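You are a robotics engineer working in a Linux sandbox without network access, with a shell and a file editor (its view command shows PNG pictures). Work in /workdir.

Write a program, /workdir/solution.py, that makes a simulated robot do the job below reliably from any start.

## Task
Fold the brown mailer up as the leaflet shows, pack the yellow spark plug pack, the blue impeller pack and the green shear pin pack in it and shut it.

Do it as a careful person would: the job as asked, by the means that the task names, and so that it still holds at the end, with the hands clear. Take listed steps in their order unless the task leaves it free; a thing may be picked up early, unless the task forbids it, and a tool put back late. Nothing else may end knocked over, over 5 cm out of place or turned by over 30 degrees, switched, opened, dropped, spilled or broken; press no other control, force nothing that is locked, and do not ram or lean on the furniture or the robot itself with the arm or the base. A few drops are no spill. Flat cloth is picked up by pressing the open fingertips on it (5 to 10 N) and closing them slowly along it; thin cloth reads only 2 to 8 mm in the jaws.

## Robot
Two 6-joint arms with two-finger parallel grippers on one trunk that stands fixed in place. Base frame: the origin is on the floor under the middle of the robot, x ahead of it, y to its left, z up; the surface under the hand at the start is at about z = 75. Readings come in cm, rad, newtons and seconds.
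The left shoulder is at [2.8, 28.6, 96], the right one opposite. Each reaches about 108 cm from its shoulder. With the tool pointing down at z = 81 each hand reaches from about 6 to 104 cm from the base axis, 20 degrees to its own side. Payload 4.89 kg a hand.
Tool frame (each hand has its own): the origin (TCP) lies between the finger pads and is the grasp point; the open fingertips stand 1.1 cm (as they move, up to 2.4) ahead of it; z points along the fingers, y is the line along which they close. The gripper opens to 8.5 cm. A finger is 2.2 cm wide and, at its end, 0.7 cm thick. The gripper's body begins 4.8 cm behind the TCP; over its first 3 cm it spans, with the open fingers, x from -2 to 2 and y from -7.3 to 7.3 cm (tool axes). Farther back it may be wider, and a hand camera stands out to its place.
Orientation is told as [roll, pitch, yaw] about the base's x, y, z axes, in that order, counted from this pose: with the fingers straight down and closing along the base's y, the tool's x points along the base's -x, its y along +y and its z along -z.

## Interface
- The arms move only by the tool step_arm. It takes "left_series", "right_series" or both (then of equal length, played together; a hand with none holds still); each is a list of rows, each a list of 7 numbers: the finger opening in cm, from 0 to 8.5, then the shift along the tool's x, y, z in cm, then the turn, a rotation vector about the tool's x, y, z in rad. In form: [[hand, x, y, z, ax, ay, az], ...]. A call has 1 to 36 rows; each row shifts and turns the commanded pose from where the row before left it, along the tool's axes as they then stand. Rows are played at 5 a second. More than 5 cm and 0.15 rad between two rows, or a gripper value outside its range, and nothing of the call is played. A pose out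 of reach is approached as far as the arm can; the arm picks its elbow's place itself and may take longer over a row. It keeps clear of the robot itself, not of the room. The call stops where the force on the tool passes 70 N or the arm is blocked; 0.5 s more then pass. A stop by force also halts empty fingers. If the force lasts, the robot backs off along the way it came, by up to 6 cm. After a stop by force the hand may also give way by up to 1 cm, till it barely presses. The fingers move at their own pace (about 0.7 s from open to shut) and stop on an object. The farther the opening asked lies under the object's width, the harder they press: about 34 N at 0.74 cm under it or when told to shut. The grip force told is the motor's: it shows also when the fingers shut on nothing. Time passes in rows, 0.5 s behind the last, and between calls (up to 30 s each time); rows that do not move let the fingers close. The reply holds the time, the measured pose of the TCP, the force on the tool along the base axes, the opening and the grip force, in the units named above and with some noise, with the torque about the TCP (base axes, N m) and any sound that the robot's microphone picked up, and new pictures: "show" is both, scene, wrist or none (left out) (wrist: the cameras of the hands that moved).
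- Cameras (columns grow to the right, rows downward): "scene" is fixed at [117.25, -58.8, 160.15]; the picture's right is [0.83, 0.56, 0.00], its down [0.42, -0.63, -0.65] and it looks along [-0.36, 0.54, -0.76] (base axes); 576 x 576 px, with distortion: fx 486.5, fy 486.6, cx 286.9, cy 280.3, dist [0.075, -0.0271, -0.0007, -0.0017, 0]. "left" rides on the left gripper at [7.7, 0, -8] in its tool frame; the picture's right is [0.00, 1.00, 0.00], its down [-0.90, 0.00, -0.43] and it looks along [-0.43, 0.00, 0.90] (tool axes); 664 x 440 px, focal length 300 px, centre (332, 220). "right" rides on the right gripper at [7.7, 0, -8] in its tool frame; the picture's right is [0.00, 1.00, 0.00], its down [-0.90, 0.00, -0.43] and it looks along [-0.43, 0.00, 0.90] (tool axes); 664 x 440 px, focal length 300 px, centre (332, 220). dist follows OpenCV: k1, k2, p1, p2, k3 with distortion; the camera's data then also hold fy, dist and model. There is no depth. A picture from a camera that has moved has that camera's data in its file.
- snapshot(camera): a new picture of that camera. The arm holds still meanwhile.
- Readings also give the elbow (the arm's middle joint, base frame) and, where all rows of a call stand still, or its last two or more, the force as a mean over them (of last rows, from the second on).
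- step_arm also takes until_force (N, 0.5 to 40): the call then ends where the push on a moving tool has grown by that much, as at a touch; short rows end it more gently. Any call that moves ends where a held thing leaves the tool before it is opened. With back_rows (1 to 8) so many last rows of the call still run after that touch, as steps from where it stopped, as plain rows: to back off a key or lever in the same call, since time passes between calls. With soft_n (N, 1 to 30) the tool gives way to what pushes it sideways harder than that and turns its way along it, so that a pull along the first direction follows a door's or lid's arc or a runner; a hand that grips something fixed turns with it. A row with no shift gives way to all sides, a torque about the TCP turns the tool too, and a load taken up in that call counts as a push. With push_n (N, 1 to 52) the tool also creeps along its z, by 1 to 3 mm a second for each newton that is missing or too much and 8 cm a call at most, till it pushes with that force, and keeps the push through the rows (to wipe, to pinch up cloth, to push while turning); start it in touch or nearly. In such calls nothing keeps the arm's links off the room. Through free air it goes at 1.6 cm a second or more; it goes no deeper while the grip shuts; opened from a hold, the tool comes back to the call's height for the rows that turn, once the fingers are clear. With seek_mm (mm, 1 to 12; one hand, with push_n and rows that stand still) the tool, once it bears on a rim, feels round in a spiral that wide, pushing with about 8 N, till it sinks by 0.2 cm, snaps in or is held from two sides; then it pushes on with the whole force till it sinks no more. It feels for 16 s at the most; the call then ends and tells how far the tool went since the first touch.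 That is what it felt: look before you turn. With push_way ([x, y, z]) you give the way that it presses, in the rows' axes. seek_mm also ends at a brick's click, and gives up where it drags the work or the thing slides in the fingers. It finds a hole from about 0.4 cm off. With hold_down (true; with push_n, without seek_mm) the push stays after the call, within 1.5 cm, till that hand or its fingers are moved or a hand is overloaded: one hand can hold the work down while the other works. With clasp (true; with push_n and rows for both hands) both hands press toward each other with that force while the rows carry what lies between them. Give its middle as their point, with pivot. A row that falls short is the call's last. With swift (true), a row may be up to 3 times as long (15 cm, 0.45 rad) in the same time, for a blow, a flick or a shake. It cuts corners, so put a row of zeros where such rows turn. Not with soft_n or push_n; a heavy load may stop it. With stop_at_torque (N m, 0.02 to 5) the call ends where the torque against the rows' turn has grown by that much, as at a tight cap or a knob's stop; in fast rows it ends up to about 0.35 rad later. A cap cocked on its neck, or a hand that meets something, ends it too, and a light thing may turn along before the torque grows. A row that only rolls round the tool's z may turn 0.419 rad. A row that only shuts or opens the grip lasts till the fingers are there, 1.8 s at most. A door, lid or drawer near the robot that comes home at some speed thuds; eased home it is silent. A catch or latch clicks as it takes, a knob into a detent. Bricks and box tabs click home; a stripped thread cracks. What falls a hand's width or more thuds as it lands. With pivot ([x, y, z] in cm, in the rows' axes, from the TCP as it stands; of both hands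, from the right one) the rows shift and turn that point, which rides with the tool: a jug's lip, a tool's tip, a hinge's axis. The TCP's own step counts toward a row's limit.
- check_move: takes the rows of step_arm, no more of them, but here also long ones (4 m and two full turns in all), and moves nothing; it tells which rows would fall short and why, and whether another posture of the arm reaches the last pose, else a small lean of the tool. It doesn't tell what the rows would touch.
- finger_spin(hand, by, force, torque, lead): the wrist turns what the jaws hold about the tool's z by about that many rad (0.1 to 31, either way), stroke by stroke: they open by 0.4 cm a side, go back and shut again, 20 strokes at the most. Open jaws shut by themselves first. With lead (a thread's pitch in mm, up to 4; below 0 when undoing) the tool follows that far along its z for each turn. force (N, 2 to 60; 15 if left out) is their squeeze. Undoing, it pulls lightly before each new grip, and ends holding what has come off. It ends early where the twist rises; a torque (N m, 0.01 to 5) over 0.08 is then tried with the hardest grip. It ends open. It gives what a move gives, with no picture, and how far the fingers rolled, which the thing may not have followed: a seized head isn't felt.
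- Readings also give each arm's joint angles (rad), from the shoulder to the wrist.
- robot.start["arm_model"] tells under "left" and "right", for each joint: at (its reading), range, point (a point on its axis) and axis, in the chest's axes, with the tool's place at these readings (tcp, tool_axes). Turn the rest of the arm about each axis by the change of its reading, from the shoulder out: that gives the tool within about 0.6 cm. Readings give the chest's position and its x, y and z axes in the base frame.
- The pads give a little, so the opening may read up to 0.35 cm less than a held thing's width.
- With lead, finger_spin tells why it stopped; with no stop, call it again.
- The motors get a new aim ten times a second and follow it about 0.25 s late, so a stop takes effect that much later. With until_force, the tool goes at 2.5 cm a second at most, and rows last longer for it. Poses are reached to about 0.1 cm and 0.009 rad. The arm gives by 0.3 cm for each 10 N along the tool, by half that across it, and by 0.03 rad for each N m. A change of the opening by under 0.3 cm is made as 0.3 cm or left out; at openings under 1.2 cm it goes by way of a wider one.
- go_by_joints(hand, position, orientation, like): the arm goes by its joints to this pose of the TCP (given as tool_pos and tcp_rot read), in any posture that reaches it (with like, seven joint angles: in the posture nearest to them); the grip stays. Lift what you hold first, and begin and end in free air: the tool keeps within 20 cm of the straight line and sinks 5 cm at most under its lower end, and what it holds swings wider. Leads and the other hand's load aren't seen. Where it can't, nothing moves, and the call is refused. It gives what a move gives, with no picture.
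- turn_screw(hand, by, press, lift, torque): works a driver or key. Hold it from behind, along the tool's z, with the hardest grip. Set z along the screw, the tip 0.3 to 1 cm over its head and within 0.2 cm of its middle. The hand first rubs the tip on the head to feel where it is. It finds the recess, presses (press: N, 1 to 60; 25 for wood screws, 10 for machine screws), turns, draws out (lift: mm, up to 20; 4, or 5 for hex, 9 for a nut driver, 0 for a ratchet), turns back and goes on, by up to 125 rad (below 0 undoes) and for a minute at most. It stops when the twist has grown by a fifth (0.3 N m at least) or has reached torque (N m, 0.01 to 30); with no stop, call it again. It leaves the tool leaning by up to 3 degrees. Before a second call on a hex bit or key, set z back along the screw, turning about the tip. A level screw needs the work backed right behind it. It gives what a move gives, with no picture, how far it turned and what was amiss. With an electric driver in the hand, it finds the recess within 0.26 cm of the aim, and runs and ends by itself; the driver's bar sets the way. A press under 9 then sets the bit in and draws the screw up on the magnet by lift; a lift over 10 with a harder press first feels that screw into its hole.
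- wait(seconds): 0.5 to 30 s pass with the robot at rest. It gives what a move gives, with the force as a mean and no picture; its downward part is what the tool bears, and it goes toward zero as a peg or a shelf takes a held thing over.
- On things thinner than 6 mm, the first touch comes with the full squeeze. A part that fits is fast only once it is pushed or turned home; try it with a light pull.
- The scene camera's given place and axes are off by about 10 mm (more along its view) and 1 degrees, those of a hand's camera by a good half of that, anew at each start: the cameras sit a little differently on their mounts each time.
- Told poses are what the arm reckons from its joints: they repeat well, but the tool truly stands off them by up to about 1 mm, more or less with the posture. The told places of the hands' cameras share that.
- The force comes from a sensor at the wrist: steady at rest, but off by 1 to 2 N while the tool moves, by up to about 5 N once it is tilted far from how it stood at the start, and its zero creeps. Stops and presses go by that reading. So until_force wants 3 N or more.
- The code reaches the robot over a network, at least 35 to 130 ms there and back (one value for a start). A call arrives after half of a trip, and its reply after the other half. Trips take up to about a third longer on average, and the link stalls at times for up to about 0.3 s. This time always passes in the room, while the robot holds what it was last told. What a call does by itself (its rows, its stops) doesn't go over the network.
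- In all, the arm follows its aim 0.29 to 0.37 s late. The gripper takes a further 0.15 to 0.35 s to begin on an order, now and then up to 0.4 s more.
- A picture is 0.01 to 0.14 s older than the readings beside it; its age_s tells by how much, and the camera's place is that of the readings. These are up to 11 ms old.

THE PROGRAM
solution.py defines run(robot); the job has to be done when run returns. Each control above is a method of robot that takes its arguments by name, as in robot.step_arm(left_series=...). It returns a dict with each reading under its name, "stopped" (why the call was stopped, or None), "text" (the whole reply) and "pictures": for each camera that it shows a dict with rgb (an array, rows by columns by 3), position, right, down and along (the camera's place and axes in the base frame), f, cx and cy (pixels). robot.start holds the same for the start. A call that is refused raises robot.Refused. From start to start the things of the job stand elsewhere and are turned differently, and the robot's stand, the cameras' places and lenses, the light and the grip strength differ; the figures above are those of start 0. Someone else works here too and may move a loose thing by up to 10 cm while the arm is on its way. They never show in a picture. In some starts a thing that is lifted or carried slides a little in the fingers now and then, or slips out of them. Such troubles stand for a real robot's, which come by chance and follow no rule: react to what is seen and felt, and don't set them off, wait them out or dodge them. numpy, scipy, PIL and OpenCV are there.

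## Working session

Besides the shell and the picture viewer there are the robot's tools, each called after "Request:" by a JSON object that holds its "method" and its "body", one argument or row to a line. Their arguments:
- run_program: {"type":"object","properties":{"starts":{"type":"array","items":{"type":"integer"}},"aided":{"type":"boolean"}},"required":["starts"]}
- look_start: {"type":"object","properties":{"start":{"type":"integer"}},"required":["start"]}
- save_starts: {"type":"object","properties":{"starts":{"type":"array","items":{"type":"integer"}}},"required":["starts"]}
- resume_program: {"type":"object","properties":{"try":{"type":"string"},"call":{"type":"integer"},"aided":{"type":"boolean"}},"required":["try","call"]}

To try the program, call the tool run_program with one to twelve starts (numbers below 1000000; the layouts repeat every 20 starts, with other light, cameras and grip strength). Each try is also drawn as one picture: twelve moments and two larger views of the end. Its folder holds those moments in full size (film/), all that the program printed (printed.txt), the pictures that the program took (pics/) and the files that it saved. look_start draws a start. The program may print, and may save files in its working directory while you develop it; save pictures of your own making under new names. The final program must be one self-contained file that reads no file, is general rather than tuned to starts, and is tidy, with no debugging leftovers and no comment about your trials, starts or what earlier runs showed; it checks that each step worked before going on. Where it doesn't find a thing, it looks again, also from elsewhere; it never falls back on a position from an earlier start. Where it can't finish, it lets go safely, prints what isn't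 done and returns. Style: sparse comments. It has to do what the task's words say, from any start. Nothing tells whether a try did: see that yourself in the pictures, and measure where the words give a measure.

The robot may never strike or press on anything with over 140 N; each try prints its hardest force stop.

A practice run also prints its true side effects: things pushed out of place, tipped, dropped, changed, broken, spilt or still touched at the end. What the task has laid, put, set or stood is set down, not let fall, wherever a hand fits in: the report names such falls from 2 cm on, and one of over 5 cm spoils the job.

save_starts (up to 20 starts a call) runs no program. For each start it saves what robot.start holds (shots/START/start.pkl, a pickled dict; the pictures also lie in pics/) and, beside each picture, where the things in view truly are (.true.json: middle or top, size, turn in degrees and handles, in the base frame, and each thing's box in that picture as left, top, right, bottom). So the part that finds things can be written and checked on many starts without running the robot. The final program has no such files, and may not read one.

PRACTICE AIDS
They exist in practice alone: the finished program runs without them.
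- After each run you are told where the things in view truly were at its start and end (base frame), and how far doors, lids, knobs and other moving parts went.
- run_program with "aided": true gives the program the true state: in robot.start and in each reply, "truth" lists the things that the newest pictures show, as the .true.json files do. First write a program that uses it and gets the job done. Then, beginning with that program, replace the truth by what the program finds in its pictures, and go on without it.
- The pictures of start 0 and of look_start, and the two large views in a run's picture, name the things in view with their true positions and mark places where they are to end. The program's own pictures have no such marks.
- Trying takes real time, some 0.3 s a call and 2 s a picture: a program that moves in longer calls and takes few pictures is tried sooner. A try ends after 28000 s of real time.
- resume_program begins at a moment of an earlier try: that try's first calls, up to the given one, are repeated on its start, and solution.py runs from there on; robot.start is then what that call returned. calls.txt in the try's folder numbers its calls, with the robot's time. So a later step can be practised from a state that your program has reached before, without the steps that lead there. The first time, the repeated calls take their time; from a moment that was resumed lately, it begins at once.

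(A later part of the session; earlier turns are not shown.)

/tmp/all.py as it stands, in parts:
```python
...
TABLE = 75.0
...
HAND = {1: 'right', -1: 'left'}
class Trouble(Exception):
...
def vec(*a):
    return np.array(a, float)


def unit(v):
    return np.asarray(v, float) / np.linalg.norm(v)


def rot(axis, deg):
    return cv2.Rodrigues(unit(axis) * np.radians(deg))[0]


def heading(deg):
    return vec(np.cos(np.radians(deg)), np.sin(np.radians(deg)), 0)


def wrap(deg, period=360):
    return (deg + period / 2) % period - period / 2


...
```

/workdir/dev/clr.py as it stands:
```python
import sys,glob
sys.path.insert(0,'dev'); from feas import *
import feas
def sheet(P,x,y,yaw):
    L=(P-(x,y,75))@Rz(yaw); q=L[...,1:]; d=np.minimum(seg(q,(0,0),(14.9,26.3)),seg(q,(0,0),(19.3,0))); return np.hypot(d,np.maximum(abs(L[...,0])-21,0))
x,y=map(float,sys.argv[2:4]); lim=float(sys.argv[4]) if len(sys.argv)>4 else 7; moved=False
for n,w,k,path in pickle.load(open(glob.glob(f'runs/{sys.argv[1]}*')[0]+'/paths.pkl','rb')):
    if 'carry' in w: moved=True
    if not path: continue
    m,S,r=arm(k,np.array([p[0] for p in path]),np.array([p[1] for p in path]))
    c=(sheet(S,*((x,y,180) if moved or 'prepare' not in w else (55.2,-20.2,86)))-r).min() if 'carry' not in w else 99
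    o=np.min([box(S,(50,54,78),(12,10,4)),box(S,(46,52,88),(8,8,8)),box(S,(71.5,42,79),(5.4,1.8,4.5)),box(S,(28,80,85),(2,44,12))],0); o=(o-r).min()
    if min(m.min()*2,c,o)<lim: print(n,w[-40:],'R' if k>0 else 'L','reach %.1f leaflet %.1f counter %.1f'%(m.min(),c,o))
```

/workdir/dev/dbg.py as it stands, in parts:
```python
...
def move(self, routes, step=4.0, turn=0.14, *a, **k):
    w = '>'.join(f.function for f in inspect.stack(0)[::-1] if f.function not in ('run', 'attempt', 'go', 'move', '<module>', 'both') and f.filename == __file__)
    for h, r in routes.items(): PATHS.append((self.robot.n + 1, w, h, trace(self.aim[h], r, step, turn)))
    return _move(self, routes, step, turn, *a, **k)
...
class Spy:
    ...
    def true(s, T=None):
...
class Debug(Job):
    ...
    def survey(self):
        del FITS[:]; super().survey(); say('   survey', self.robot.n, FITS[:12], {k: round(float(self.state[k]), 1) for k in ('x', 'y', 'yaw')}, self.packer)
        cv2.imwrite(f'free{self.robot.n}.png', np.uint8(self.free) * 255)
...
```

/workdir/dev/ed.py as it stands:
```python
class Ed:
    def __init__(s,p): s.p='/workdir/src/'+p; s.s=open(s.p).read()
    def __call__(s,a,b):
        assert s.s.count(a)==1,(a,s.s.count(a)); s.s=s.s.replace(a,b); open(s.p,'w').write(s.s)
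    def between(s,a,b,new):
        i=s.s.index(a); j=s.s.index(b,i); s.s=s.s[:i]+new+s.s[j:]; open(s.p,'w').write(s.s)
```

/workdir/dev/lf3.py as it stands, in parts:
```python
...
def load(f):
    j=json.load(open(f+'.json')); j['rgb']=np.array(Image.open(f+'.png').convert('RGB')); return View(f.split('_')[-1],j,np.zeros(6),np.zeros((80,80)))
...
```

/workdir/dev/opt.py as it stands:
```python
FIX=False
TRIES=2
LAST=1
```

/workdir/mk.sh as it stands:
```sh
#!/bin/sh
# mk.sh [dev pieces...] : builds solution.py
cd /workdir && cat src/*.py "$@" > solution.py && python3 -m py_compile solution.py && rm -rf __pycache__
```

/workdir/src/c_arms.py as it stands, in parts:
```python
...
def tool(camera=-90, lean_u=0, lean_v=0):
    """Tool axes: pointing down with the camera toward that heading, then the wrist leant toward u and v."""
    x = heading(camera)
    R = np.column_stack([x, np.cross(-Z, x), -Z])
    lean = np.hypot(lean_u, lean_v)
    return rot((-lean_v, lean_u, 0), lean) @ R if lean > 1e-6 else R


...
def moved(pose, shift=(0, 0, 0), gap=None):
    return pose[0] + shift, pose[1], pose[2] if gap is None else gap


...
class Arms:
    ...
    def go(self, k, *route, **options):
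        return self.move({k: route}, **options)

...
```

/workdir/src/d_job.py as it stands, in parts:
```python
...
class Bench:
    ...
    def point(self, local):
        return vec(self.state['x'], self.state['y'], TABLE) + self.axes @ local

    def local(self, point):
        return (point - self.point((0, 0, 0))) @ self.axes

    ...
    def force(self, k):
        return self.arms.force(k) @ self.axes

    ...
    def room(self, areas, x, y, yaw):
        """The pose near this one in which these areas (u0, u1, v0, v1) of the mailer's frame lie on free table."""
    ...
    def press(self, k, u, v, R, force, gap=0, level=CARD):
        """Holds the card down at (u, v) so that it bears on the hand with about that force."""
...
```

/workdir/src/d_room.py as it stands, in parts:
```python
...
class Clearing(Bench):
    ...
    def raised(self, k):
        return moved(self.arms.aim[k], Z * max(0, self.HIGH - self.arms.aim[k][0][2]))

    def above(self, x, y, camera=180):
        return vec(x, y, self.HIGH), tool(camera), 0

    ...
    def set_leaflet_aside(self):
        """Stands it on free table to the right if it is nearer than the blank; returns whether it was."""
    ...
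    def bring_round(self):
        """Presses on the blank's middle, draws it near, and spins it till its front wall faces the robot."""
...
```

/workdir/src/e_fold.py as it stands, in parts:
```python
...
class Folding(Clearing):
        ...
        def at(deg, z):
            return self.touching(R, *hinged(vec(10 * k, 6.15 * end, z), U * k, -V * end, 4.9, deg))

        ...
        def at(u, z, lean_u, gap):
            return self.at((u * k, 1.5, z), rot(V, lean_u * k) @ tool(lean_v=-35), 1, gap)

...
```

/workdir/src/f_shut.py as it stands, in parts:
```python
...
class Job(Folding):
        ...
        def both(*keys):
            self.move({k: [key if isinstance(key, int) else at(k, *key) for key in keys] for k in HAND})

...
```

```bash
cd /workdir; python3 - <<'E'
import sys; sys.path.insert(0,'dev')
from ed import Ed
e=Ed('d_room.py')
e.between("        for _ in range(6):\n            self.survey()","    def raised(self, k):",'''        for askew in 60, *[15] * 9:
            self.survey()
            if self.state['x'] < 72 and abs(wrap(self.state['yaw'] + 90)) < askew:
                return
            self.rise()
            if self.home or not self.set_leaflet_aside():
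                self.bring_round()
        raise Trouble('the flat mailer does not come round')

    def rise(self):
        self.move({k: [self.raised(k), self.above(62, self.state['y'] + 6 - 24 * k), 2] for k in HAND})

''')
e.between("    def bring_round(self):","    def put_leaflet_back",'''    def bring_round(self):
        """Draws the blank near under one hand or, once it is there, gives it a part of its turn under both."""
        middle, spin = self.point(V * 5), wrap(-90 - self.state['yaw'])
        x, y, _ = self.room([(-26, 26, -9, 9), (-20, 20, -20, 20), (-9, 9, -26, 26)], 58, middle[1] - 3, -90)
        way = vec(x, y, TABLE) - middle
        if np.linalg.norm(way) > 8:
            spots, spin = {1: self.local(middle + 4 * unit(way))}, 0
        else:
            lead = wrap(self.state['yaw'] * np.sign(spin) + 5, 90) - 5
            across = abs(heading(self.state['yaw'] - lead * np.sign(spin))[1]) > 0.5
            pair = (U * 13.5, -U * 13.5) if across else (V * 27, -V * 9.3)
            spots = dict(zip((1, -1), sorted(pair, key=lambda spot: self.point(spot)[1])))
            way, spin = 0 * way, np.sign(spin) * min(abs(spin), 45 - lead)
        self.move({k: [self.above(*self.point(spot)[:2])] for k, spot in spots.items()})
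        for k, spot in spots.items():
            self.press(k, *spot[:2], tool(180 - self.state['yaw']), (0, 0, 25))
        self.move({k: [(middle + share * way + rot(Z, share * spin) @ (p - middle), R, gap)
                       for share in np.linspace(0, 1, 19)[1:]] + [2]
                   for k, (p, R, gap) in self.arms.aim.items() if k in spots})
        self.move({k: [moved(self.arms.aim[k], Z * 12)] for k in spots})

''')
e("        self.move({k: [self.raised(k), self.above(62, self.state['y'] + 6 - 36 * k)] for k in HAND})\n","        self.rise()\n")
E
./mk.sh dev/dbg.py dev/opt.py
```

```text
(no output)
```

Request:
{"method": "run_program", "body": {
  "starts": [0],
  "aided": true
}}

```text
start 0: the program ran to its end; ended at 172 s after 100 calls; force stops 0; side effects: none; picture: runs/073_start0/film.png
truly, at the start (base frame, cm): brown mailer middle [89.5, -18.2, 75.1], turned 90.0 degrees; yellow spark plug pack middle [76.0, 14.5, 77.1], turned 88.0 degrees; brown mailer inside top [89.1, -18.2, 75.3], turned 90.0 degrees; blue impeller pack middle [83.0, 14.3, 77.2], turned 88.0 degrees; green shear pin pack middle [91.0, 14.0, 76.9], turned 88.0 degrees; brown mailer left lid wing middle [71.0, -29.7, 75.1], turned to 0.0 degrees (shut 90.0, open 0.0); brown mailer lid middle [71.1, -18.2, 75.1], turned to -0.0 degrees (shut 90.0, open 0.0); brown mailer tuck flap middle [62.3, -18.2, 75.1], turned to -0.0 degrees (shut 90.0, open 0.0); mailer leaflet middle [45.4, -19.7, 88.3], turned 86.0 degrees; brown mailer left back ear middle [80.3, -30.9, 75.1], turned to 0.0 degrees (shut 90.0, open 0.0); brown mailer back wall middle [80.2, -18.2, 75.1], turned to -0.0 degrees (shut 90.0, open 0.0); brown mailer right lid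 wing middle [71.0, -6.6, 75.1], turned to 0.0 degrees (shut 90.0, open 0.0); brown mailer left outer wall middle [89.5, -31.7, 75.1], turned to 0.0 degrees (shut 90.0, open 0.0); brown mailer left wall top middle [89.5, -35.2, 75.1], turned to 0.0 degrees (shut 90.0, open 0.0); brown mailer right back ear middle [80.4, -5.5, 75.1], turned to 0.0 degrees (shut 90.0, open 0.0); brown mailer left inner wall middle [89.5, -38.6, 75.1], turned to 0.0 degrees (shut 90.0, open 0.0)
truly, at the end (base frame, cm): brown mailer middle [63.7, -25.9, 75.2], turned 59.0 degrees; yellow spark plug pack middle [76.0, 14.5, 77.1], turned 88.0 degrees; brown mailer inside top [63.3, -25.7, 75.3], turned 59.0 degrees; blue impeller pack middle [83.0, 14.3, 77.2], turned 88.0 degrees; green shear pin pack middle [91.0, 14.0, 76.9], turned 88.0 degrees; brown mailer left outer wall middle [56.7, -37.4, 75.2], turned to -0.0 degrees (shut 90.0, open 0.0); brown mailer right wall top middle [72.5, -11.4, 75.2], turned to 1.0 degrees (shut 90.0, open 0.0); brown mailer right outer wall middle [70.7, -14.4, 75.2], turned to -0.0 degrees (shut 90.0, open 0.0); brown mailer left wall top middle [54.9, -40.4, 75.2], turned to 1.2 degrees (shut 90.0, open 0.0); brown mailer right inner wall middle [74.3, -8.5, 75.2], turned to 0.0 degrees (shut 90.0, open 0.0); brown mailer right back ear middle [62.4, -10.3, 75.2], turned to 0.5 degrees (shut 90.0, open 0.0); brown mailer left inner wall middle [53.1, -43.4, 75.2], turned to -0.0 degrees (shut 90.0, open 0.0); brown mailer left front ear middle [64.9, -41.6, 75.2], turned to 0.2 degrees (shut 90.0, open 0.0); brown mailer left back ear middle [49.2, -32.0, 75.2], turned to 1.1 degrees (shut 90.0, open 0.0); brown mailer right front ear middle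 [78.1, -19.8, 75.2], turned to 0.1 degrees (shut 90.0, open 0.0); brown mailer right lid wing middle [53.8, -6.4, 75.2], turned to 0.7 degrees (shut 90.0, open 0.0)
truly, parts that move: brown mailer left lid wing turns from 90 (shut) to 0 (open) degrees: 0 at the start, 0 to 1 on the way, 1 at the end; brown mailer lid turns from 90 (shut) to 0 (open) degrees: -0 at the start, -0 to 0.1 on the way, -0 at the end; brown mailer tuck flap turns from 90 (shut) to 0 (open) degrees: -0 at the start, -0 to 0.8 on the way, 0.8 at the end; brown mailer left back ear turns from 90 (shut) to 0 (open) degrees: 0 at the start, 0 to 1.3 on the way, 1.1 at the end; brown mailer back wall turns from 90 (shut) to 0 (open) degrees: -0 at the start, -0.1 to -0 on the way, 0 at the end; brown mailer right lid wing turns from 90 (shut) to 0 (open) degrees: 0 at the start, 0 to 0.7 on the way, 0.7 at the end; brown mailer left outer wall turns from 90 (shut) to 0 (open) degrees: 0 at the start, -0.1 to 0.1 on the way, -0 at the end; brown mailer left wall top turns from 90 (shut) to 0 (open) degrees: 0 at the start, 0 to 1.3 on the way, 1.2 at the end
Traceback (most recent call last):
  File "solution.py", line 1443, in run
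    job.prepare(); first = 0; st = spy.true(spy.truth)
    ~~~~~~~~~~~^^
  File "solution.py", line 742, in prepare
    self.bring_round()
    ~~~~~~~~~~~~~~~~^^
  File "solution.py", line 819, in bring_round
    self.move({k: [self.above(*self.point(spot)[:2])] for k, spot in spots.items()})
    ~~~~~~~~~^^^^^^^^^^^^^^^^^^^^^^^^^^^^^^^^^^^^^^^^^^^^^^^^^^^^^^^^^^^^^^^^^^^^^^^
  File "solution.py", line 1361, in move
    return _move(self, routes, step, turn, *a, **k)
  File "solution.py", line 459, in move
    raise Trouble(f'the {HAND[k]} hand does not reach')
<run_path>.Trouble: the left hand does not reach
```

```bash
cd /workdir; grep -E "bring_round|survey [0-9]" runs/073_start0/log.txt | sed 's/prepare>bring_round//; s/\[([0-9].*)\]//' | cut -c1-200
```

```text
   survey 9  {'x': 89.6, 'y': -18.4, 'yaw': 89.8} -1
   survey 38  {'x': 89.6, 'y': -18.3, 'yaw': 89.8} -1
40 71s  R[-0.49 8.78 34.67]F[0 0 0]g0.00 | 
41 74s >press R[-0.48 8.86 0.59]F[0 0 0]g0.00 | 
42 76s >press R[-0.46 8.84 0.27]F[-1 -1 10]g0.00 | 
43 77s >press R[-0.45 8.84 0.26]F[ 0 3 19]g0.00 | 
44 82s  R[-3.17 33.87 0.24]F[ 0 -10 22]g0.00 | x=70.7 y=-20.6 yaw=87.1 
45 83s  R[-3.25 34.48 11.14]F[0 1 0]g0.00 | x=70.5 
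   survey 57  {'x': 70.6, 'y': -20.8, 'yaw': 87.0} -1
59 102s  R[-1.98 8.37 34.78]F[0 0 0]g0.00 | 
60 106s >press R[-1.84 8.34 0.67]F[0 0 0]g0.00 | 
61 107s >press R[-1.85 8.47 0.25]F[-1 2 10]g0.00 | 
62 109s >press R[-1.84 8.48 0.23]F[-2 2 21]g0.00 | 
63 114s  R[-5.48 15.49 0.25]F[ 5 -7 22]g0.00 | x=64.9 y=-23.3 yaw=86.0 
64 115s  R[-5.73 15.99 11.33]F[0 0 0]g0.00 | x=64.8 
   survey 76  {'x': 64.8, 'y': -23.5, 'yaw': 86.1} -1
78 134s  R[-13.61 -0.2  34.79]F[0 0 0]g0.00 L[13.49 -0.03 34.63]F[1 0 0]g0.00 | 
79 137s >press R[-13.59 -0.11  0.47]F[0 0 0]g0.00 | 
80 139s >press R[-13.57 -0.12  0.26]F[-1 0 13]g0.00 | 
81 140s >press R[-13.57 -0.12  0.24]F[-1 2 23]g0.00 | 
82 143s >press R[-13.56 -0.13  0.24]F[-1 2 23]g0.00 L[13.33 -0.01 0.55]F[ 0 -1 0]g0.00 | 
83 145s >press R[-13.56 -0.12  0.24]F[-1 2 22]g0.00 L[13.36 0.04 0.27]F[ 3 0 11]g0.00 | 
84 146s >press R[-13.56 -0.12  0.24]F[-1 1 22]g0.00 L[13.36 0.03 0.26]F[ 3 4 19]g0.00 | 
85 151s  R[-13.64  9.48  0.25]F[-4 -9 22]g0.00 L[ 7.02 -7.6  0.26]F[ 8 4 19]g0.00 | x=63.8 y=-25.9 yaw=59.3 
86 153s  R[-13.43 10.15 11.22]F[0 0 0]g0.00 L[ 6.91 -7.58 11.26]F[0 0 0]g0.00 | yaw=58.5 
   survey 98  {'x': 63.8, 'y': -26.0, 'yaw': 58.5} -1
100 172s  R[-13.49 -0.08 34.65]F[0 0 0]g0.00 L[15.62 3.26 34.67]F[ 0 -1 0]g0.00 |  left hand out of reach, approached as far as the arm can: row 5 (row 5: joint 3 at its end (1 is at the shoulder); sh
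    self.bring_round()
  File "solution.py", line 819, in bring_round
```

```bash
cd /workdir; python3 - <<'E'
import sys; sys.path.insert(0,'dev')
from ed import Ed
e=Ed('d_room.py')
e.between("    def bring_round(self):","    def put_leaflet_back",'''    def bring_round(self):
        """Draws the blank near under one hand or, once it is there, spins it by fingertips at opposite edges."""
        middle, spin = self.point(V * 5), wrap(-90 - self.state['yaw'])
        x, y, _ = self.room([(-26, 26, -9, 9), (-20, 20, -20, 20), (-9, 9, -26, 26)], 56, middle[1] - 2, -90)
        way, R = vec(x, y, TABLE) - middle, tool(180 - self.state['yaw'])
        if np.linalg.norm(way) > 5:
            hands, way, spin = [1], 1.15 * way, 0
            self.press(1, *self.local(middle + 4 * unit(way))[:2], R, (0, 0, 22))
        else:
            sense, strokes = np.sign(spin), []
            for pair in ((20, -7.4), (-20, 7.4)), ((10.5, 26.5), (-17.4, -8.5)):
                spots = sorted([vec(u * sense, v, 0) for u, v in pair], key=lambda spot: self.point(spot)[1])
                dx, dy, _ = self.axes @ (spots[1] - spots[0])
                strokes.append((58 - sense * (np.degrees(np.arctan2(dy, dx)) - 100), spots))
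            stroke, spots = max(strokes, key=lambda entry: entry[0] * (entry[0] < 116))
            hands, way, spin = HAND, 0 * way, sense * min(abs(spin) + 2, stroke)
            for k, (u, v, _) in zip(HAND, spots):
                self.press(k, u, v, R, (0, 0, 10), level=0)
        self.move({k: [(middle + share * way + rot(Z, share * spin) @ (p - middle), *rest)
                       for share in np.linspace(0, 1, 35)[1:]] + [2] for k in hands for p, *rest in [self.arms.aim[k]]})
        self.move({k: [moved(self.arms.aim[k], Z * 7)] for k in hands})

''')
E
./mk.sh dev/dbg.py dev/opt.py
```

```text
(no output)
```

Request:
{"method": "run_program", "body": {
  "starts": [0],
  "aided": true
}}

```text
start 0: the program ran to its end; ended at 366 s after 207 calls; force stops 0; side effects: none; picture: runs/074_start0/film.png
truly, at the start (base frame, cm): brown mailer middle [89.5, -18.2, 75.1], turned 90.0 degrees; yellow spark plug pack middle [76.0, 14.5, 77.1], turned 88.0 degrees; brown mailer inside top [89.1, -18.2, 75.3], turned 90.0 degrees; blue impeller pack middle [83.0, 14.3, 77.2], turned 88.0 degrees; green shear pin pack middle [91.0, 14.0, 76.9], turned 88.0 degrees; brown mailer left lid wing middle [71.0, -29.7, 75.1], turned to 0.0 degrees (shut 90.0, open 0.0); brown mailer lid middle [71.1, -18.2, 75.1], turned to -0.0 degrees (shut 90.0, open 0.0); brown mailer tuck flap middle [62.3, -18.2, 75.1], turned to -0.0 degrees (shut 90.0, open 0.0); mailer leaflet middle [45.4, -19.7, 88.3], turned 86.0 degrees; brown mailer left back ear middle [80.3, -30.9, 75.1], turned to 0.0 degrees (shut 90.0, open 0.0); brown mailer back wall middle [80.2, -18.2, 75.1], turned to -0.0 degrees (shut 90.0, open 0.0); brown mailer right lid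 wing middle [71.0, -6.6, 75.1], turned to 0.0 degrees (shut 90.0, open 0.0); brown mailer left outer wall middle [89.5, -31.7, 75.1], turned to 0.0 degrees (shut 90.0, open 0.0); brown mailer left wall top middle [89.5, -35.2, 75.1], turned to 0.0 degrees (shut 90.0, open 0.0); brown mailer right back ear middle [80.4, -5.5, 75.1], turned to 0.0 degrees (shut 90.0, open 0.0); brown mailer left inner wall middle [89.5, -38.6, 75.1], turned to 0.0 degrees (shut 90.0, open 0.0)
truly, at the end (base frame, cm): brown mailer middle [54.5, -22.4, 75.1], turned -84.0 degrees; yellow spark plug pack middle [76.0, 14.5, 77.1], turned 88.0 degrees; brown mailer inside top [54.9, -22.3, 75.3], turned -84.0 degrees; blue impeller pack middle [83.0, 14.3, 77.2], turned 88.0 degrees; green shear pin pack middle [91.0, 14.0, 76.9], turned 88.0 degrees; brown mailer left front ear middle [46.2, -10.5, 78.1], turned to -12.9 degrees (shut 90.0, open 0.0); brown mailer front wall middle [48.2, -23.1, 78.3], turned to 86.8 degrees (shut 90.0, open 0.0); brown mailer right inner wall middle [56.8, -42.6, 75.2], turned to 0.0 degrees (shut 90.0, open 0.0); brown mailer left outer wall middle [53.0, -8.9, 75.2], turned to 0.0 degrees (shut 90.0, open 0.0); brown mailer right front ear middle [49.0, -35.7, 78.1], turned to -12.9 degrees (shut 90.0, open 0.0); brown mailer right wall top middle [56.4, -39.2, 75.2], turned to -0.0 degrees (shut 90.0, open 0.0); brown mailer left wall top middle [52.6, -5.5, 75.2], turned to -0.0 degrees (shut 90.0, open 0.0); brown mailer left inner wall middle [52.2, -2.1, 75.2], turned to -0.0 degrees (shut 90.0, open 0.0); brown mailer right outer wall middle [56.0, -35.8, 75.2], turned to 0.0 degrees (shut 90.0, open 0.0); brown mailer right back ear middle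 [65.0, -34.0, 75.2], turned to 0.4 degrees (shut 90.0, open 0.0); brown mailer left back ear middle [62.2, -8.7, 75.2], turned to 0.5 degrees (shut 90.0, open 0.0)
truly, parts that move: brown mailer left lid wing turns from 90 (shut) to 0 (open) degrees: 0 at the start, 0 to 1 on the way, 1 at the end; brown mailer lid turns from 90 (shut) to 0 (open) degrees: -0 at the start, -0 to 0.1 on the way, -0 at the end; brown mailer tuck flap turns from 90 (shut) to 0 (open) degrees: -0 at the start, -0 to 0.4 on the way, 0.3 at the end; brown mailer left back ear turns from 90 (shut) to 0 (open) degrees: 0 at the start, 0 to 0.6 on the way, 0.5 at the end; brown mailer back wall turns from 90 (shut) to 0 (open) degrees: -0 at the start, -0.1 to -0 on the way, 0 at the end; brown mailer right lid wing turns from 90 (shut) to 0 (open) degrees: 0 at the start, 0 to 0.9 on the way, 0.8 at the end; brown mailer left outer wall turns from 90 (shut) to 0 (open) degrees: 0 at the start, 0 to 0.1 on the way, 0 at the end; brown mailer left wall top turns from 90 (shut) to 0 (open) degrees: 0 at the start, 0 to 0 on the way, -0 at the end
TROUBLE 0 168 the front wall does not come off the table
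end 1 366
```

```bash
cd /workdir; grep -E "bring_round |survey [0-9]" runs/074_start0/log.txt | sed 's/prepare>bring_round//; s/\[([0-9].*)\]//' | cut -c1-160; python3 dev/clr.py 074 70.9 -62.2 | head -20; grep -E "front_wall|look" runs/074_start0/log.txt | sed 's/front_wall>//' | grep -v "look [0-9]* *\[" | cut -c1-150 | head -64
```

```text
   survey 9  {'x': 89.6, 'y': -18.4, 'yaw': 89.8} -1
   survey 38  {'x': 89.6, 'y': -18.4, 'yaw': 89.8} -1
43 86s  R[-2.33 38.06 0.22]F[ 1 -8 19]g0.00 | x=67.6 y=-19.5 
44 87s  R[-2.4 38.63 6.34]F[0 0 0]g0.00 | x=67.4 
   survey 56  {'x': 67.5, 'y': -19.7, 'yaw': 89.4} -1
61 120s  R[-4.15 15.97 0.25]F[ 2 -7 18]g0.00 | x=61.4 y=-21.8 yaw=88.9 
62 121s  R[-4.27 16.46 6.36]F[0 0 0]g0.00 | x=61.3 
   survey 74  {'x': 61.4, 'y': -22.0, 'yaw': 88.9} -1
82 159s  R[-19.26 18.59 -0.01]F[-3 -5 10]g0.00 L[ 10.  -12.4  -0.02]F[ 6 4 10]g0.00 | x=59.5 y=-26.0 yaw=24.3 
83 160s  R[-19.16 18.89  6.6 ]F[0 0 0]g0.00 L[ 9.96 -12.4  6.62]F[ 0 0 -1]g0.00 | yaw=23.5 
   survey 95  {'x': 59.5, 'y': -26.2, 'yaw': 23.4} -1
103 199s  R[-18.6  -6.84 -0.02]F[ 3 -5 10]g0.00 L[23.84 7.7 -0.03]F[-1 7 12]g0.00 | x=54.7 y=-22.3 yaw=-83.1 
104 200s  R[-18.82 -6.56  6.53]F[-1 0 0]g0.00 L[23.79 7.57 6.54]F[1 0 0]g0.00 | 
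   survey 116  {'x': 54.7, 'y': -22.3, 'yaw': -83.5} -1
23 prepare>set_leaflet_aside>carry_leaflet R reach 1.1 leaflet 99.0 counter 72.4
24 >carry_leaflet>find_leaflet>find_leaflet R reach 1.6 leaflet 99.0 counter 65.3
93 prepare>survey>survey>calibrate R reach 26.4 leaflet 5.8 counter 62.7
103 prepare>bring_round L reach 3.3 leaflet 46.8 counter 12.7
104 prepare>bring_round L reach 2.6 leaflet 47.6 counter 12.9
117 reaches check right hand would fall short: row 2, 3, 4 (row 2: the arm would meet the robot's body; short by 7.2 cm and 0.0 rad; another posture o
118 reaches check every row is in reach
119 218s front_wall R[ 2.01 1.8 12.12]F[-1 0 0]g0.00 L[-18.1 -12.03 18.15]F[0 1 0]g0.00 | 
120 219s look>look R[ 2.03 1.81 12.13]F[-1 0 0]g0.00 L[-18.09 -12.05 18.14]F[0 1 0]g0.00 | 
123 222s press R[-2.07 1.85 0.63]F[-1 1 0]g0.00 | 
124 224s press R[-2.05 1.84 0.36]F[-1 0 19]g0.00 | 
125 225s press R[-2.05 1.84 0.34]F[-4 5 29]g0.00 | 
126 226s front_wall R[-2.05 1.84 0.34]F[-3 4 30]g0.00 L[-10.12 -12.14 18.14]F[0 0 0]g0.00 | 
127 227s look>look R[-2.04 1.84 0.34]F[-4 5 30]g0.00 L[-10.19 -12.12 18.15]F[0 0 0]g0.00 | 
129 230s prise R[-2.01 1.88 0.35]F[-4 5 30]g0.00 L[ -3.01 -14.5  0.57]F[0 1 0]g0.00 | 
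130 232s prise R[-2.01 1.88 0.34]F[-4 5 30]g0.00 L[ -3.  -14.46  0.13]F[-1 1 1]g0.00 | 
131 233s prise R[-2.01 1.87 0.34]F[-4 5 30]g0.00 L[ -3.  -14.46  0.14]F[-1 0 1]g0.00 | 
132 234s prise R[-2.  1.87 0.34]F[-4 5 30]g0.00 L[ -2.98 -13.61  0.19]F[0 0 0]g0.00 | 
133 236s prise R[-2.  1.87 0.34]F[-4 5 29]g0.00 L[ -2.97 -13.59  0.21]F[-1 -8 1]g0.00 | 
134 237s prise R[-2.  1.87 0.34]F[-4 6 29]g0.00 L[ -2.97 -13.59  0.21]F[ 1 -13  3]g0.00 | 
135 243s prise R[-2.  1.87 0.34]F[-4 5 30]g0.00 L[ -4.03 -15.08  6.75]F[0 1 0]g0.00 | 
136 244s front_wall R[-1.99 1.88 0.34]F[ 0 3 30]g0.00 L[-10.09 -12.09 18.2 ]F[0 1 0]g0.00 | 
137 246s look>look R[-1.99 1.87 0.34]F[-1 3 30]g0.00 L[-10.08 -12.1  18.18]F[0 1 0]g0.00 | 
139 249s prise R[-2.02 1.86 0.34]F[-1 4 29]g0.00 L[ -2.99 -14.37  0.52]F[0 1 0]g0.00 | 
140 250s prise R[-2.02 1.86 0.34]F[-1 4 30]g0.00 L[ -3.02 -14.43  0.15]F[0 0 0]g0.00 | 
141 251s prise R[-2.02 1.86 0.34]F[-1 3 30]g0.00 L[ -3.02 -14.42  0.16]F[0 1 0]g0.00 | 
142 253s prise R[-2.02 1.86 0.34]F[-1 4 30]g0.00 L[ -3.  -13.59  0.21]F[ 0 -1 0]g0.00 | 
143 254s prise R[-2.01 1.86 0.34]F[ 0 4 30]g0.00 L[ -2.97 -13.57  0.18]F[-1 -9 2]g0.00 | 
144 256s prise R[-2.01 1.86 0.34]F[ 0 4 29]g0.00 L[ -2.98 -13.57  0.19]F[ 1 -13  1]g0.00 | 
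145 261s prise R[-2.02 1.87 0.34]F[ 0 4 30]g0.00 L[ -4.07 -15.11  6.77]F[0 1 0]g0.00 | 
146 262s front_wall R[-2.01 1.87 0.34]F[ 0 4 29]g0.00 L[-10.17 -12.09 18.17]F[-1 0 0]g0.00 | 
147 263s look>look R[-2.01 1.87 0.34]F[ 0 4 30]g0.00 L[-10.16 -12.1  18.14]F[-1 1 0]g0.00 | 
149 266s prise R[-2.  1.88 0.34]F[-1 3 30]g0.00 L[ -3.03 -14.48  0.54]F[0 1 1]g0.00 | 
150 268s prise R[-2.  1.87 0.34]F[-1 3 30]g0.00 L[ -3.  -14.44  0.08]F[0 1 0]g0.00 | 
151 269s prise R[-2.  1.87 0.34]F[ 0 3 30]g0.00 L[ -3.  -14.44  0.08]F[0 1 0]g0.00 | 
152 270s prise R[-2.  1.87 0.34]F[-1 4 30]g0.00 L[ -3.03 -13.59  0.17]F[0 0 0]g0.00 | 
153 272s prise R[-1.99 1.87 0.34]F[-1 4 30]g0.00 L[ -3.01 -13.57  0.2 ]F[-1 -7 1]g0.00 | 
154 274s prise R[-1.99 1.87 0.34]F[ 0 5 29]g0.00 L[ -3.01 -13.57  0.15]F[ -1 -16  4]g0.00 | 
155 279s prise R[-2.  1.89 0.34]F[ 0 5 29]g0.00 L[ -4.1 -15.14  6.68]F[0 1 0]g0.00 | 
156 280s front_wall R[-1.99 1.89 0.34]F[ 0 4 30]g0.00 L[-10.19 -12.09 18.15]F[0 0 0]g0.00 | 
157 281s look>look R[-1.99 1.89 0.34]F[ 0 4 30]g0.00 L[-10.19 -12.09 18.12]F[0 0 0]g0.00 | 
159 284s prise R[-2.02 1.86 0.34]F[ 0 4 30]g0.00 L[ -3.07 -14.42  0.54]F[1 0 0]g0.00 | 
160 286s prise R[-2.02 1.86 0.34]F[-1 4 30]g0.00 L[ -3.05 -14.43  0.11]F[0 0 1]g0.00 | 
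161 287s prise R[-2.02 1.86 0.34]F[-1 4 30]g0.00 L[ -3.04 -14.43  0.12]F[0 0 1]g0.00 | 
162 288s prise R[-2.02 1.86 0.34]F[-1 4 30]g0.00 L[ -3.02 -13.68  0.16]F[0 1 0]g0.00 | 
163 290s prise R[-2.01 1.86 0.34]F[-1 4 29]g0.00 L[ -3.03 -13.6  0.17]F[ 0 -7 3]g0.00 | 
164 291s prise R[-2.01 1.86 0.34]F[ 0 5 29]g0.00 L[ -3.03 -13.59  0.18]F[ 0 -16  3]g0.00 | 
165 297s prise R[-2.02 1.87 0.34]F[ 0 5 29]g0.00 L[ -4.09 -15.13  6.73]F[-1 1 0]g0.00 | 
166 298s front_wall R[-2.02 1.87 0.34]F[ 0 4 29]g0.00 L[-10.18 -12.09 18.24]F[1 0 0]g0.00 | 
167 299s look>look R[-2.02 1.87 0.34]F[-1 4 30]g0.00 L[-10.17 -12.1  18.2 ]F[0 0 0]g0.00 | 
176 311s look>look R[26.13 -4.19 19.94]F[0 0 0]g0.00 L[-25.97 -4.07 20.03]F[1 0 0]g0.00 | 
179 reaches check right hand would fall short: row 2, 3, 4 (row 2: the arm would meet the robot's body; short by 7.3 cm and 0.0 rad; another posture o
180 reaches check every row is in reach
181 314s front_wall R[ 2.08 1.85 12.15]F[-1 1 0]g0.00 L[-17.97 -12.02 17.91]F[0 1 0]g0.00 | 
182 315s look>look R[ 2.08 1.85 12.14]F[-1 1 0]g0.00 L[-17.95 -12.03 17.91]F[0 1 0]g0.00 | 
185 317s press R[-2.05 1.88 0.62]F[-1 1 0]g0.00 | 
186 319s press R[-2.01 1.82 0.34]F[-1 0 20]g0.00 | 
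187 321s press R[-2.01 1.83 0.33]F[-3 2 30]g0.00 | 
188 322s front_wall R[-2.01 1.83 0.33]F[-4 3 30]g0.00 L[-10.01 -12.08 17.93]F[-1 -1 1]g0.00 | 
189 323s look>look R[-2.01 1.83 0.33]F[-3 3 30]g0.00 L[-10.03 -12.06 17.94]F[-1 0 1]g0.00 | 
191 326s prise R[-1.96 1.85 0.33]F[-3 2 30]g0.00 L[ -3.05 -14.39  0.24]F[-1 0 1]g0.00 | 
192 327s prise R[-1.96 1.85 0.33]F[-2 3 30]g0.00 L[ -3.09 -14.32 -0.01]F[-1 1 4]g0.00 | 
193 328s prise R[-1.96 1.85 0.33]F[-2 3 30]g0.00 L[ -3.05 -14.31 -0.01]F[-2 1 3]g0.00 | 
194 330s prise R[-1.96 1.85 0.33]F[-3 3 30]g0.00 L[ -3.06 -13.64 -0.02]F[ 1 -2 3]g0.00 | 
195 332s prise R[-1.96 1.85 0.33]F[-2 3 29]g0.00 L[ -3.06 -13.63 -0.01]F[ 0 -11  4]g0.00 | 
196 333s prise R[-1.96 1.85 0.33]F[-3 4 29]g0.00 L[ -3.06 -13.63 -0.01]F[ -2 -15  5]g0.00 | 
197 338s prise R[-1.95 1.88 0.33]F[-2 4 29]g0.00 L[ -4.03 -15.09  6.33]F[0 0 0]g0.00 | front=28 
198 341s front_wall R[-1.95 1.88 0.33]F[-2 3 29]g0.00 L[ -9.98 -12.05 17.9 ]F[0 0 0]g0.00 | 
199 342s look>look R[-1.95 1.88 0.33]F[-2 3 30]g0.00 L[ -9.89 -12.03 17.91]F[-1 0 0]g0.00 | 
```

```bash
cd /workdir; python3 - <<'E'
import sys; sys.path.insert(0,'dev')
from ed import Ed
e=Ed('e_fold.py')
e.between("        self.go(k, self.at(start - Z * 0.12, tool()), 2)","        advance = 0.8",'''        for depth in 0.12, 0.24, 0.36, 0.48:
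            self.go(k, self.at(start - Z * depth, tool()), 2)
            felt = self.force(k)[2] - zero[2]
            if felt > 1.8:
                break
        self.go(k, moved(self.arms.aim[k], Z * (felt / 30 + 0.04)))
''')
E
printf 'FIX=False\nTRIES=3\n' > dev/opt.py; ./mk.sh dev/dbg.py dev/opt.py; python3 dev/res.py 074 1 'FIX=False' 'TRIES=3'; ./mk.sh dev/dbg.py dev/opt.py
```

```text
/workdir/runs/074_start0 call 207
```

Request:
{"method": "resume_program", "body": {
  "try": "runs/074_start0",
  "call": 207,
  "aided": true
}}

```text
start 0: the program ran to its end; ended at 850 s after 242 calls; force stops 0; side effects: none; picture: runs/075_start0/film.png
truly, at the start (base frame, cm): brown mailer middle [89.5, -18.2, 75.1], turned 90.0 degrees; yellow spark plug pack middle [76.0, 14.5, 77.1], turned 88.0 degrees; brown mailer inside top [89.1, -18.2, 75.3], turned 90.0 degrees; blue impeller pack middle [83.0, 14.3, 77.2], turned 88.0 degrees; green shear pin pack middle [91.0, 14.0, 76.9], turned 88.0 degrees; brown mailer left lid wing middle [71.0, -29.7, 75.1], turned to 0.0 degrees (shut 90.0, open 0.0); brown mailer lid middle [71.1, -18.2, 75.1], turned to -0.0 degrees (shut 90.0, open 0.0); brown mailer tuck flap middle [62.3, -18.2, 75.1], turned to -0.0 degrees (shut 90.0, open 0.0); mailer leaflet middle [45.4, -19.7, 88.3], turned 86.0 degrees; brown mailer left back ear middle [80.3, -30.9, 75.1], turned to 0.0 degrees (shut 90.0, open 0.0); brown mailer back wall middle [80.2, -18.2, 75.1], turned to -0.0 degrees (shut 90.0, open 0.0); brown mailer right lid wing middle [71.0, -6.6, 75.1], turned to 0.0 degrees (shut 90.0, open 0.0); brown mailer left outer wall middle [89.5, -31.7, 75.1], turned to 0.0 degrees (shut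 90.0, open 0.0); brown mailer left wall top middle [89.5, -35.2, 75.1], turned to 0.0 degrees (shut 90.0, open 0.0); brown mailer right back ear middle [80.4, -5.5, 75.1], turned to 0.0 degrees (shut 90.0, open 0.0); brown mailer left inner wall middle [89.5, -38.6, 75.1], turned to 0.0 degrees (shut 90.0, open 0.0)
truly, at the end (base frame, cm): brown mailer middle [69.7, -9.8, 75.1], turned -106.0 degrees; yellow spark plug pack middle [71.3, -3.2, 76.5], turned 164.0 degrees; blue impeller pack middle [69.8, -9.0, 76.6], turned 73.0 degrees; green shear pin pack middle [67.4, -15.3, 76.3], turned 163.0 degrees; brown mailer tuck flap middle [64.6, -8.3, 89.6], turned to 50.1 degrees (shut 90.0, open 0.0); brown mailer lid middle [71.4, -10.3, 85.7], turned to 44.0 degrees (shut 90.0, open 0.0); brown mailer left lid wing middle [72.3, -0.9, 84.1], turned to 87.9 degrees (shut 90.0, open 0.0); brown mailer right lid wing middle [67.1, -18.7, 84.1], turned to 87.9 degrees (shut 90.0, open 0.0); brown mailer left wall top middle [72.5, -0.2, 81.5], turned to 80.9 degrees (shut 90.0, open 0.0); brown mailer front wall middle [63.8, -8.1, 78.3], turned to 90.1 degrees (shut 90.0, open 0.0); brown mailer back wall middle [75.5, -11.5, 78.3], turned to 91.2 degrees (shut 90.0, open 0.0); brown mailer left inner wall middle [72.3, -0.5, 78.5], turned to 98.3 degrees (shut 90.0, open 0.0); brown mailer left outer wall middle [72.5, 0.2, 78.3], turned to 89.6 degrees (shut 90.0, open 0.0); brown mailer right outer wall middle [66.8, -19.7, 78.3], turned to 89.6 degrees (shut 90.0, open 0.0); spares board middle [84.5, 14.2, 75.4], turned 88.0 degrees
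truly, parts that move: brown mailer left lid wing turns from 90 (shut) to 0 (open) degrees: 0 at the start, 0 to 89.8 on the way, 87.9 at the end; brown mailer lid turns from 90 (shut) to 0 (open) degrees: -0 at the start, -0 to 48.2 on the way, 44 at the end; brown mailer tuck flap turns from 90 (shut) to 0 (open) degrees: -0 at the start, -0 to 90.2 on the way, 50.1 at the end; brown mailer left back ear turns from 90 (shut) to 0 (open) degrees: 0 at the start, -25.1 to 148 on the way, 89.6 at the end; brown mailer back wall turns from 90 (shut) to 0 (open) degrees: -0 at the start, -0.1 to 91.2 on the way, 91.2 at the end; brown mailer right lid wing turns from 90 (shut) to 0 (open) degrees: 0 at the start, 0 to 89.9 on the way, 87.9 at the end; brown mailer left outer wall turns from 90 (shut) to 0 (open) degrees: 0 at the start, 0 to 90.4 on the way, 89.6 at the end; brown mailer left wall top turns from 90 (shut) to 0 (open) degrees: 0 at the start, -0.5 to 81.6 on the way, 80.9 at the end
TROUBLE 12 437 the left hand does not reach
TROUBLE 12 443 the left hand does not reach
TROUBLE 12 449 the left hand does not reach
end 12 850
```

```bash
cd /workdir; python3 dev/clr.py 075 70.9 -62.2 8 | head -30; grep -E "^(43[3-7]|==) " runs/075_start0/log.txt | cut -c1-260; grep -E "BAD|leant" runs/075_start0/log.txt | cut -c1-200 | head
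```

```text
232 back_wall>press L reach 23.7 leaflet 68.9 counter 5.0
233 back_wall>press L reach 23.5 leaflet 68.9 counter 4.9
234 back_wall>press L reach 23.5 leaflet 68.8 counter 4.9
235 back_wall>look>look L reach 23.5 leaflet 68.8 counter 4.9
242 back_wall>lift_off L reach 22.8 leaflet 68.9 counter 4.7
267 ears>grip L reach 17.9 leaflet 57.5 counter 6.9
269 ears>look>look L reach 17.9 leaflet 70.4 counter 6.9
271 ears>ear L reach 13.8 leaflet 55.3 counter 1.0
273 ears>ear L reach 25.5 leaflet 55.3 counter 0.9
274 ears>ear L reach 25.2 leaflet 55.3 counter -0.6
276 ears>ear L reach 20.2 leaflet 55.3 counter -0.7
277 ears L reach 21.8 leaflet 67.4 counter 0.9
284 side_wall L reach 22.1 leaflet 67.0 counter 5.8
287 side_wall L reach 20.7 leaflet 70.4 counter -4.4
289 side_wall L reach 22.4 leaflet 61.2 counter -1.1
290 side_wall>look>look L reach 26.7 leaflet 61.2 counter 7.7
292 side_wall L reach 25.9 leaflet 55.8 counter 5.6
338 pack>approach L reach 2.0 leaflet 74.6 counter 7.1
340 pack>approach L reach 2.0 leaflet 75.4 counter 6.9
342 pack>pick L reach 3.6 leaflet 75.3 counter 6.8
343 pack>pick L reach 3.7 leaflet 75.1 counter 6.5
344 pack>pick>set_gap L reach 4.0 leaflet 75.1 counter 6.5
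345 pack>set_down L reach 3.6 leaflet 64.3 counter 6.7
427 tuck_flap L reach 1.0 leaflet 61.9 counter 6.3
429 tuck_flap L reach 10.3 leaflet 60.7 counter 7.6
432 tuck_flap L reach 11.5 leaflet 63.8 counter 6.7
437 shut L reach -1.0 leaflet 53.3 counter 13.2
441 withdraw>relax L reach -0.1 leaflet 56.1 counter 13.3
443 withdraw L reach -3.1 leaflet 56.6 counter 13.2
447 withdraw>relax L reach -0.2 leaflet 56.7 counter 13.2
== 1 raising the back wall after call 207 t=366
== 2 folding the right ears in after call 242 t=445
== 3 folding the left ears in after call 260 t=492
== 4 rolling the left side wall after call 279 t=542
== 5 rolling the right side wall after call 304 t=589
== 6 packing the green shear pin pack after call 333 t=641
== 7 packing the yellow spark plug pack after call 357 t=684
== 8 packing the blue impeller pack after call 377 t=720
== 9 setting the box ready after call 396 t=749
== 10 bending the wings after call 410 t=770
== 11 bending the tuck flap after call 425 t=800
433 829s tuck_flap>look>look R[23.99 -4.02 19.97]F[-1 0 0]g0.00 L[-17.05 -4.05 21.95]F[0 0 1]g6.00 | 
== 12 shutting the lid after call 435 t=829
436 833s shut>back R[-0.02 7.28 4.21]F[-2 1 0]g0.00 | 
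437 836s shut L[-0.67 -1.02 20.69]F[0 1 0]g7.80 |  left hand out of reach, approached as far as the arm can: row 5 (row 5: joint 3 at its end (1 is at the shoulder); short by 0.6 cm and 0.017 rad)
```

```bash
cd /workdir; python3 - <<'E'
import json,glob
seen={}
for n in 0,80,100,120,140:
  for f in glob.glob(f'shots/{n}/pics/*.true.json'):
    t=json.load(open(f)); t=t['things'] if isinstance(t,dict) else t
    for x in t:
        c=x.get('centre') or x.get('top')
        if c and 33<c[1]<75 and c[0]<95 and 'size' in x: seen[x['name']+str(round(c[0]))]=(c,x['size'],x.get('yaw'),x.get('foot_top_z'))
for k,v in seen.items(): print(k,v)
E
cat > dev/clr2.py <<'E'
import sys,glob
sys.path.insert(0,'dev'); from feas import *
def sheet(P,x,y,yaw):
    L=(P-(x,y,75))@Rz(yaw); q=L[...,1:]; d=np.minimum(seg(q,(0,0),(14.9,26.3)),seg(q,(0,0),(19.3,0))); return np.hypot(d,np.maximum(abs(L[...,0])-21,0))
P=pickle.load(open(glob.glob(f'runs/{sys.argv[1]}*')[0]+'/paths.pkl','rb'))
B={'base':((50,54,78),(12,10,4)),'hood':((46,52,88),(8,8,8)),'plugs':((71.5,42,79),(5.4,1.8,4.5)),'wall':((28,80,85),(2,44,12))}
for names,shifts in (('back_wall','ears','side_wall'),[(0,0),(0,-4),(0,-6),(0,-8)]),(('wings','tuck_flap','shut'),[(0,0),(-3,0),(-3,3),(-3,5)]):
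  for dx,dy in shifts:
    out={}
    for n,w,k,path in P:
        if not path or not w.startswith(names): continue
        m,S,r=arm(k,np.array([p[0] for p in path])+(dx,dy,0),np.array([p[1] for p in path]))
        for key,val in [('reach'+'LR'[k>0],m.min()),('leaf',(sheet(S,70.9,-62.2,180)-r).min())]+[(b,(box(S,*B[b])-r).min()) for b in B]:
            if val<out.get(key,(99,))[0]: out[key]=(round(float(val),1),n)
    print(names[0],dx,dy,out)
E
python3 dev/clr2.py 075
```

```text
used spark plug69 ([69.0, 44.5, 79.4], [2.4, 2.1, 8.1], 0.0, [75.4, 83.5])
used spark plug73 ([72.6, 44.5, 79.4], [2.4, 2.1, 8.1], 0.0, [75.4, 83.5])
spark plug block73 ([72.6, 44.5, 76.5], [10.8, 3.6, 3.0], 0.0, [75.0, 78.0])
back_wall 0 0 {'reachL': (13.8, 271), 'leaf': (9.4, 319), 'base': (8.5, 276), 'hood': (-4.4, 287), 'plugs': (11.7, 274), 'wall': (1.0, 271), 'reachR': (12.4, 327)}
back_wall 0 -4 {'reachL': (15.6, 271), 'leaf': (5.9, 319), 'base': (8.9, 287), 'hood': (-2.4, 287), 'plugs': (12.1, 274), 'wall': (1.9, 271), 'reachR': (10.5, 327)}
back_wall 0 -6 {'reachL': (16.6, 271), 'leaf': (4.1, 319), 'base': (8.9, 287), 'hood': (-0.7, 287), 'plugs': (12.5, 274), 'wall': (2.8, 271), 'reachR': (9.7, 329)}
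back_wall 0 -8 {'reachL': (16.7, 208), 'leaf': (2.4, 319), 'base': (9.1, 287), 'hood': (0.9, 287), 'plugs': (12.8, 274), 'wall': (3.9, 271), 'reachR': (9.0, 329)}
wings 0 0 {'reachR': (13.4, 432), 'leaf': (13.3, 426), 'base': (15.5, 432), 'hood': (9.0, 432), 'plugs': (6.7, 432), 'wall': (6.3, 427), 'reachL': (-1.0, 437)}
wings -3 0 {'reachR': (13.6, 422), 'leaf': (13.5, 426), 'base': (13.7, 432), 'hood': (8.3, 432), 'plugs': (6.7, 432), 'wall': (7.8, 427), 'reachL': (1.3, 437)}
wings -3 3 {'reachR': (15.2, 422), 'leaf': (15.4, 436), 'base': (11.6, 432), 'hood': (7.1, 422), 'plugs': (4.1, 432), 'wall': (7.4, 432), 'reachL': (3.0, 437)}
wings -3 5 {'reachR': (16.3, 422), 'leaf': (16.7, 436), 'base': (10.3, 432), 'hood': (5.5, 422), 'plugs': (2.6, 432), 'wall': (7.0, 432), 'reachL': (4.1, 437)}
```

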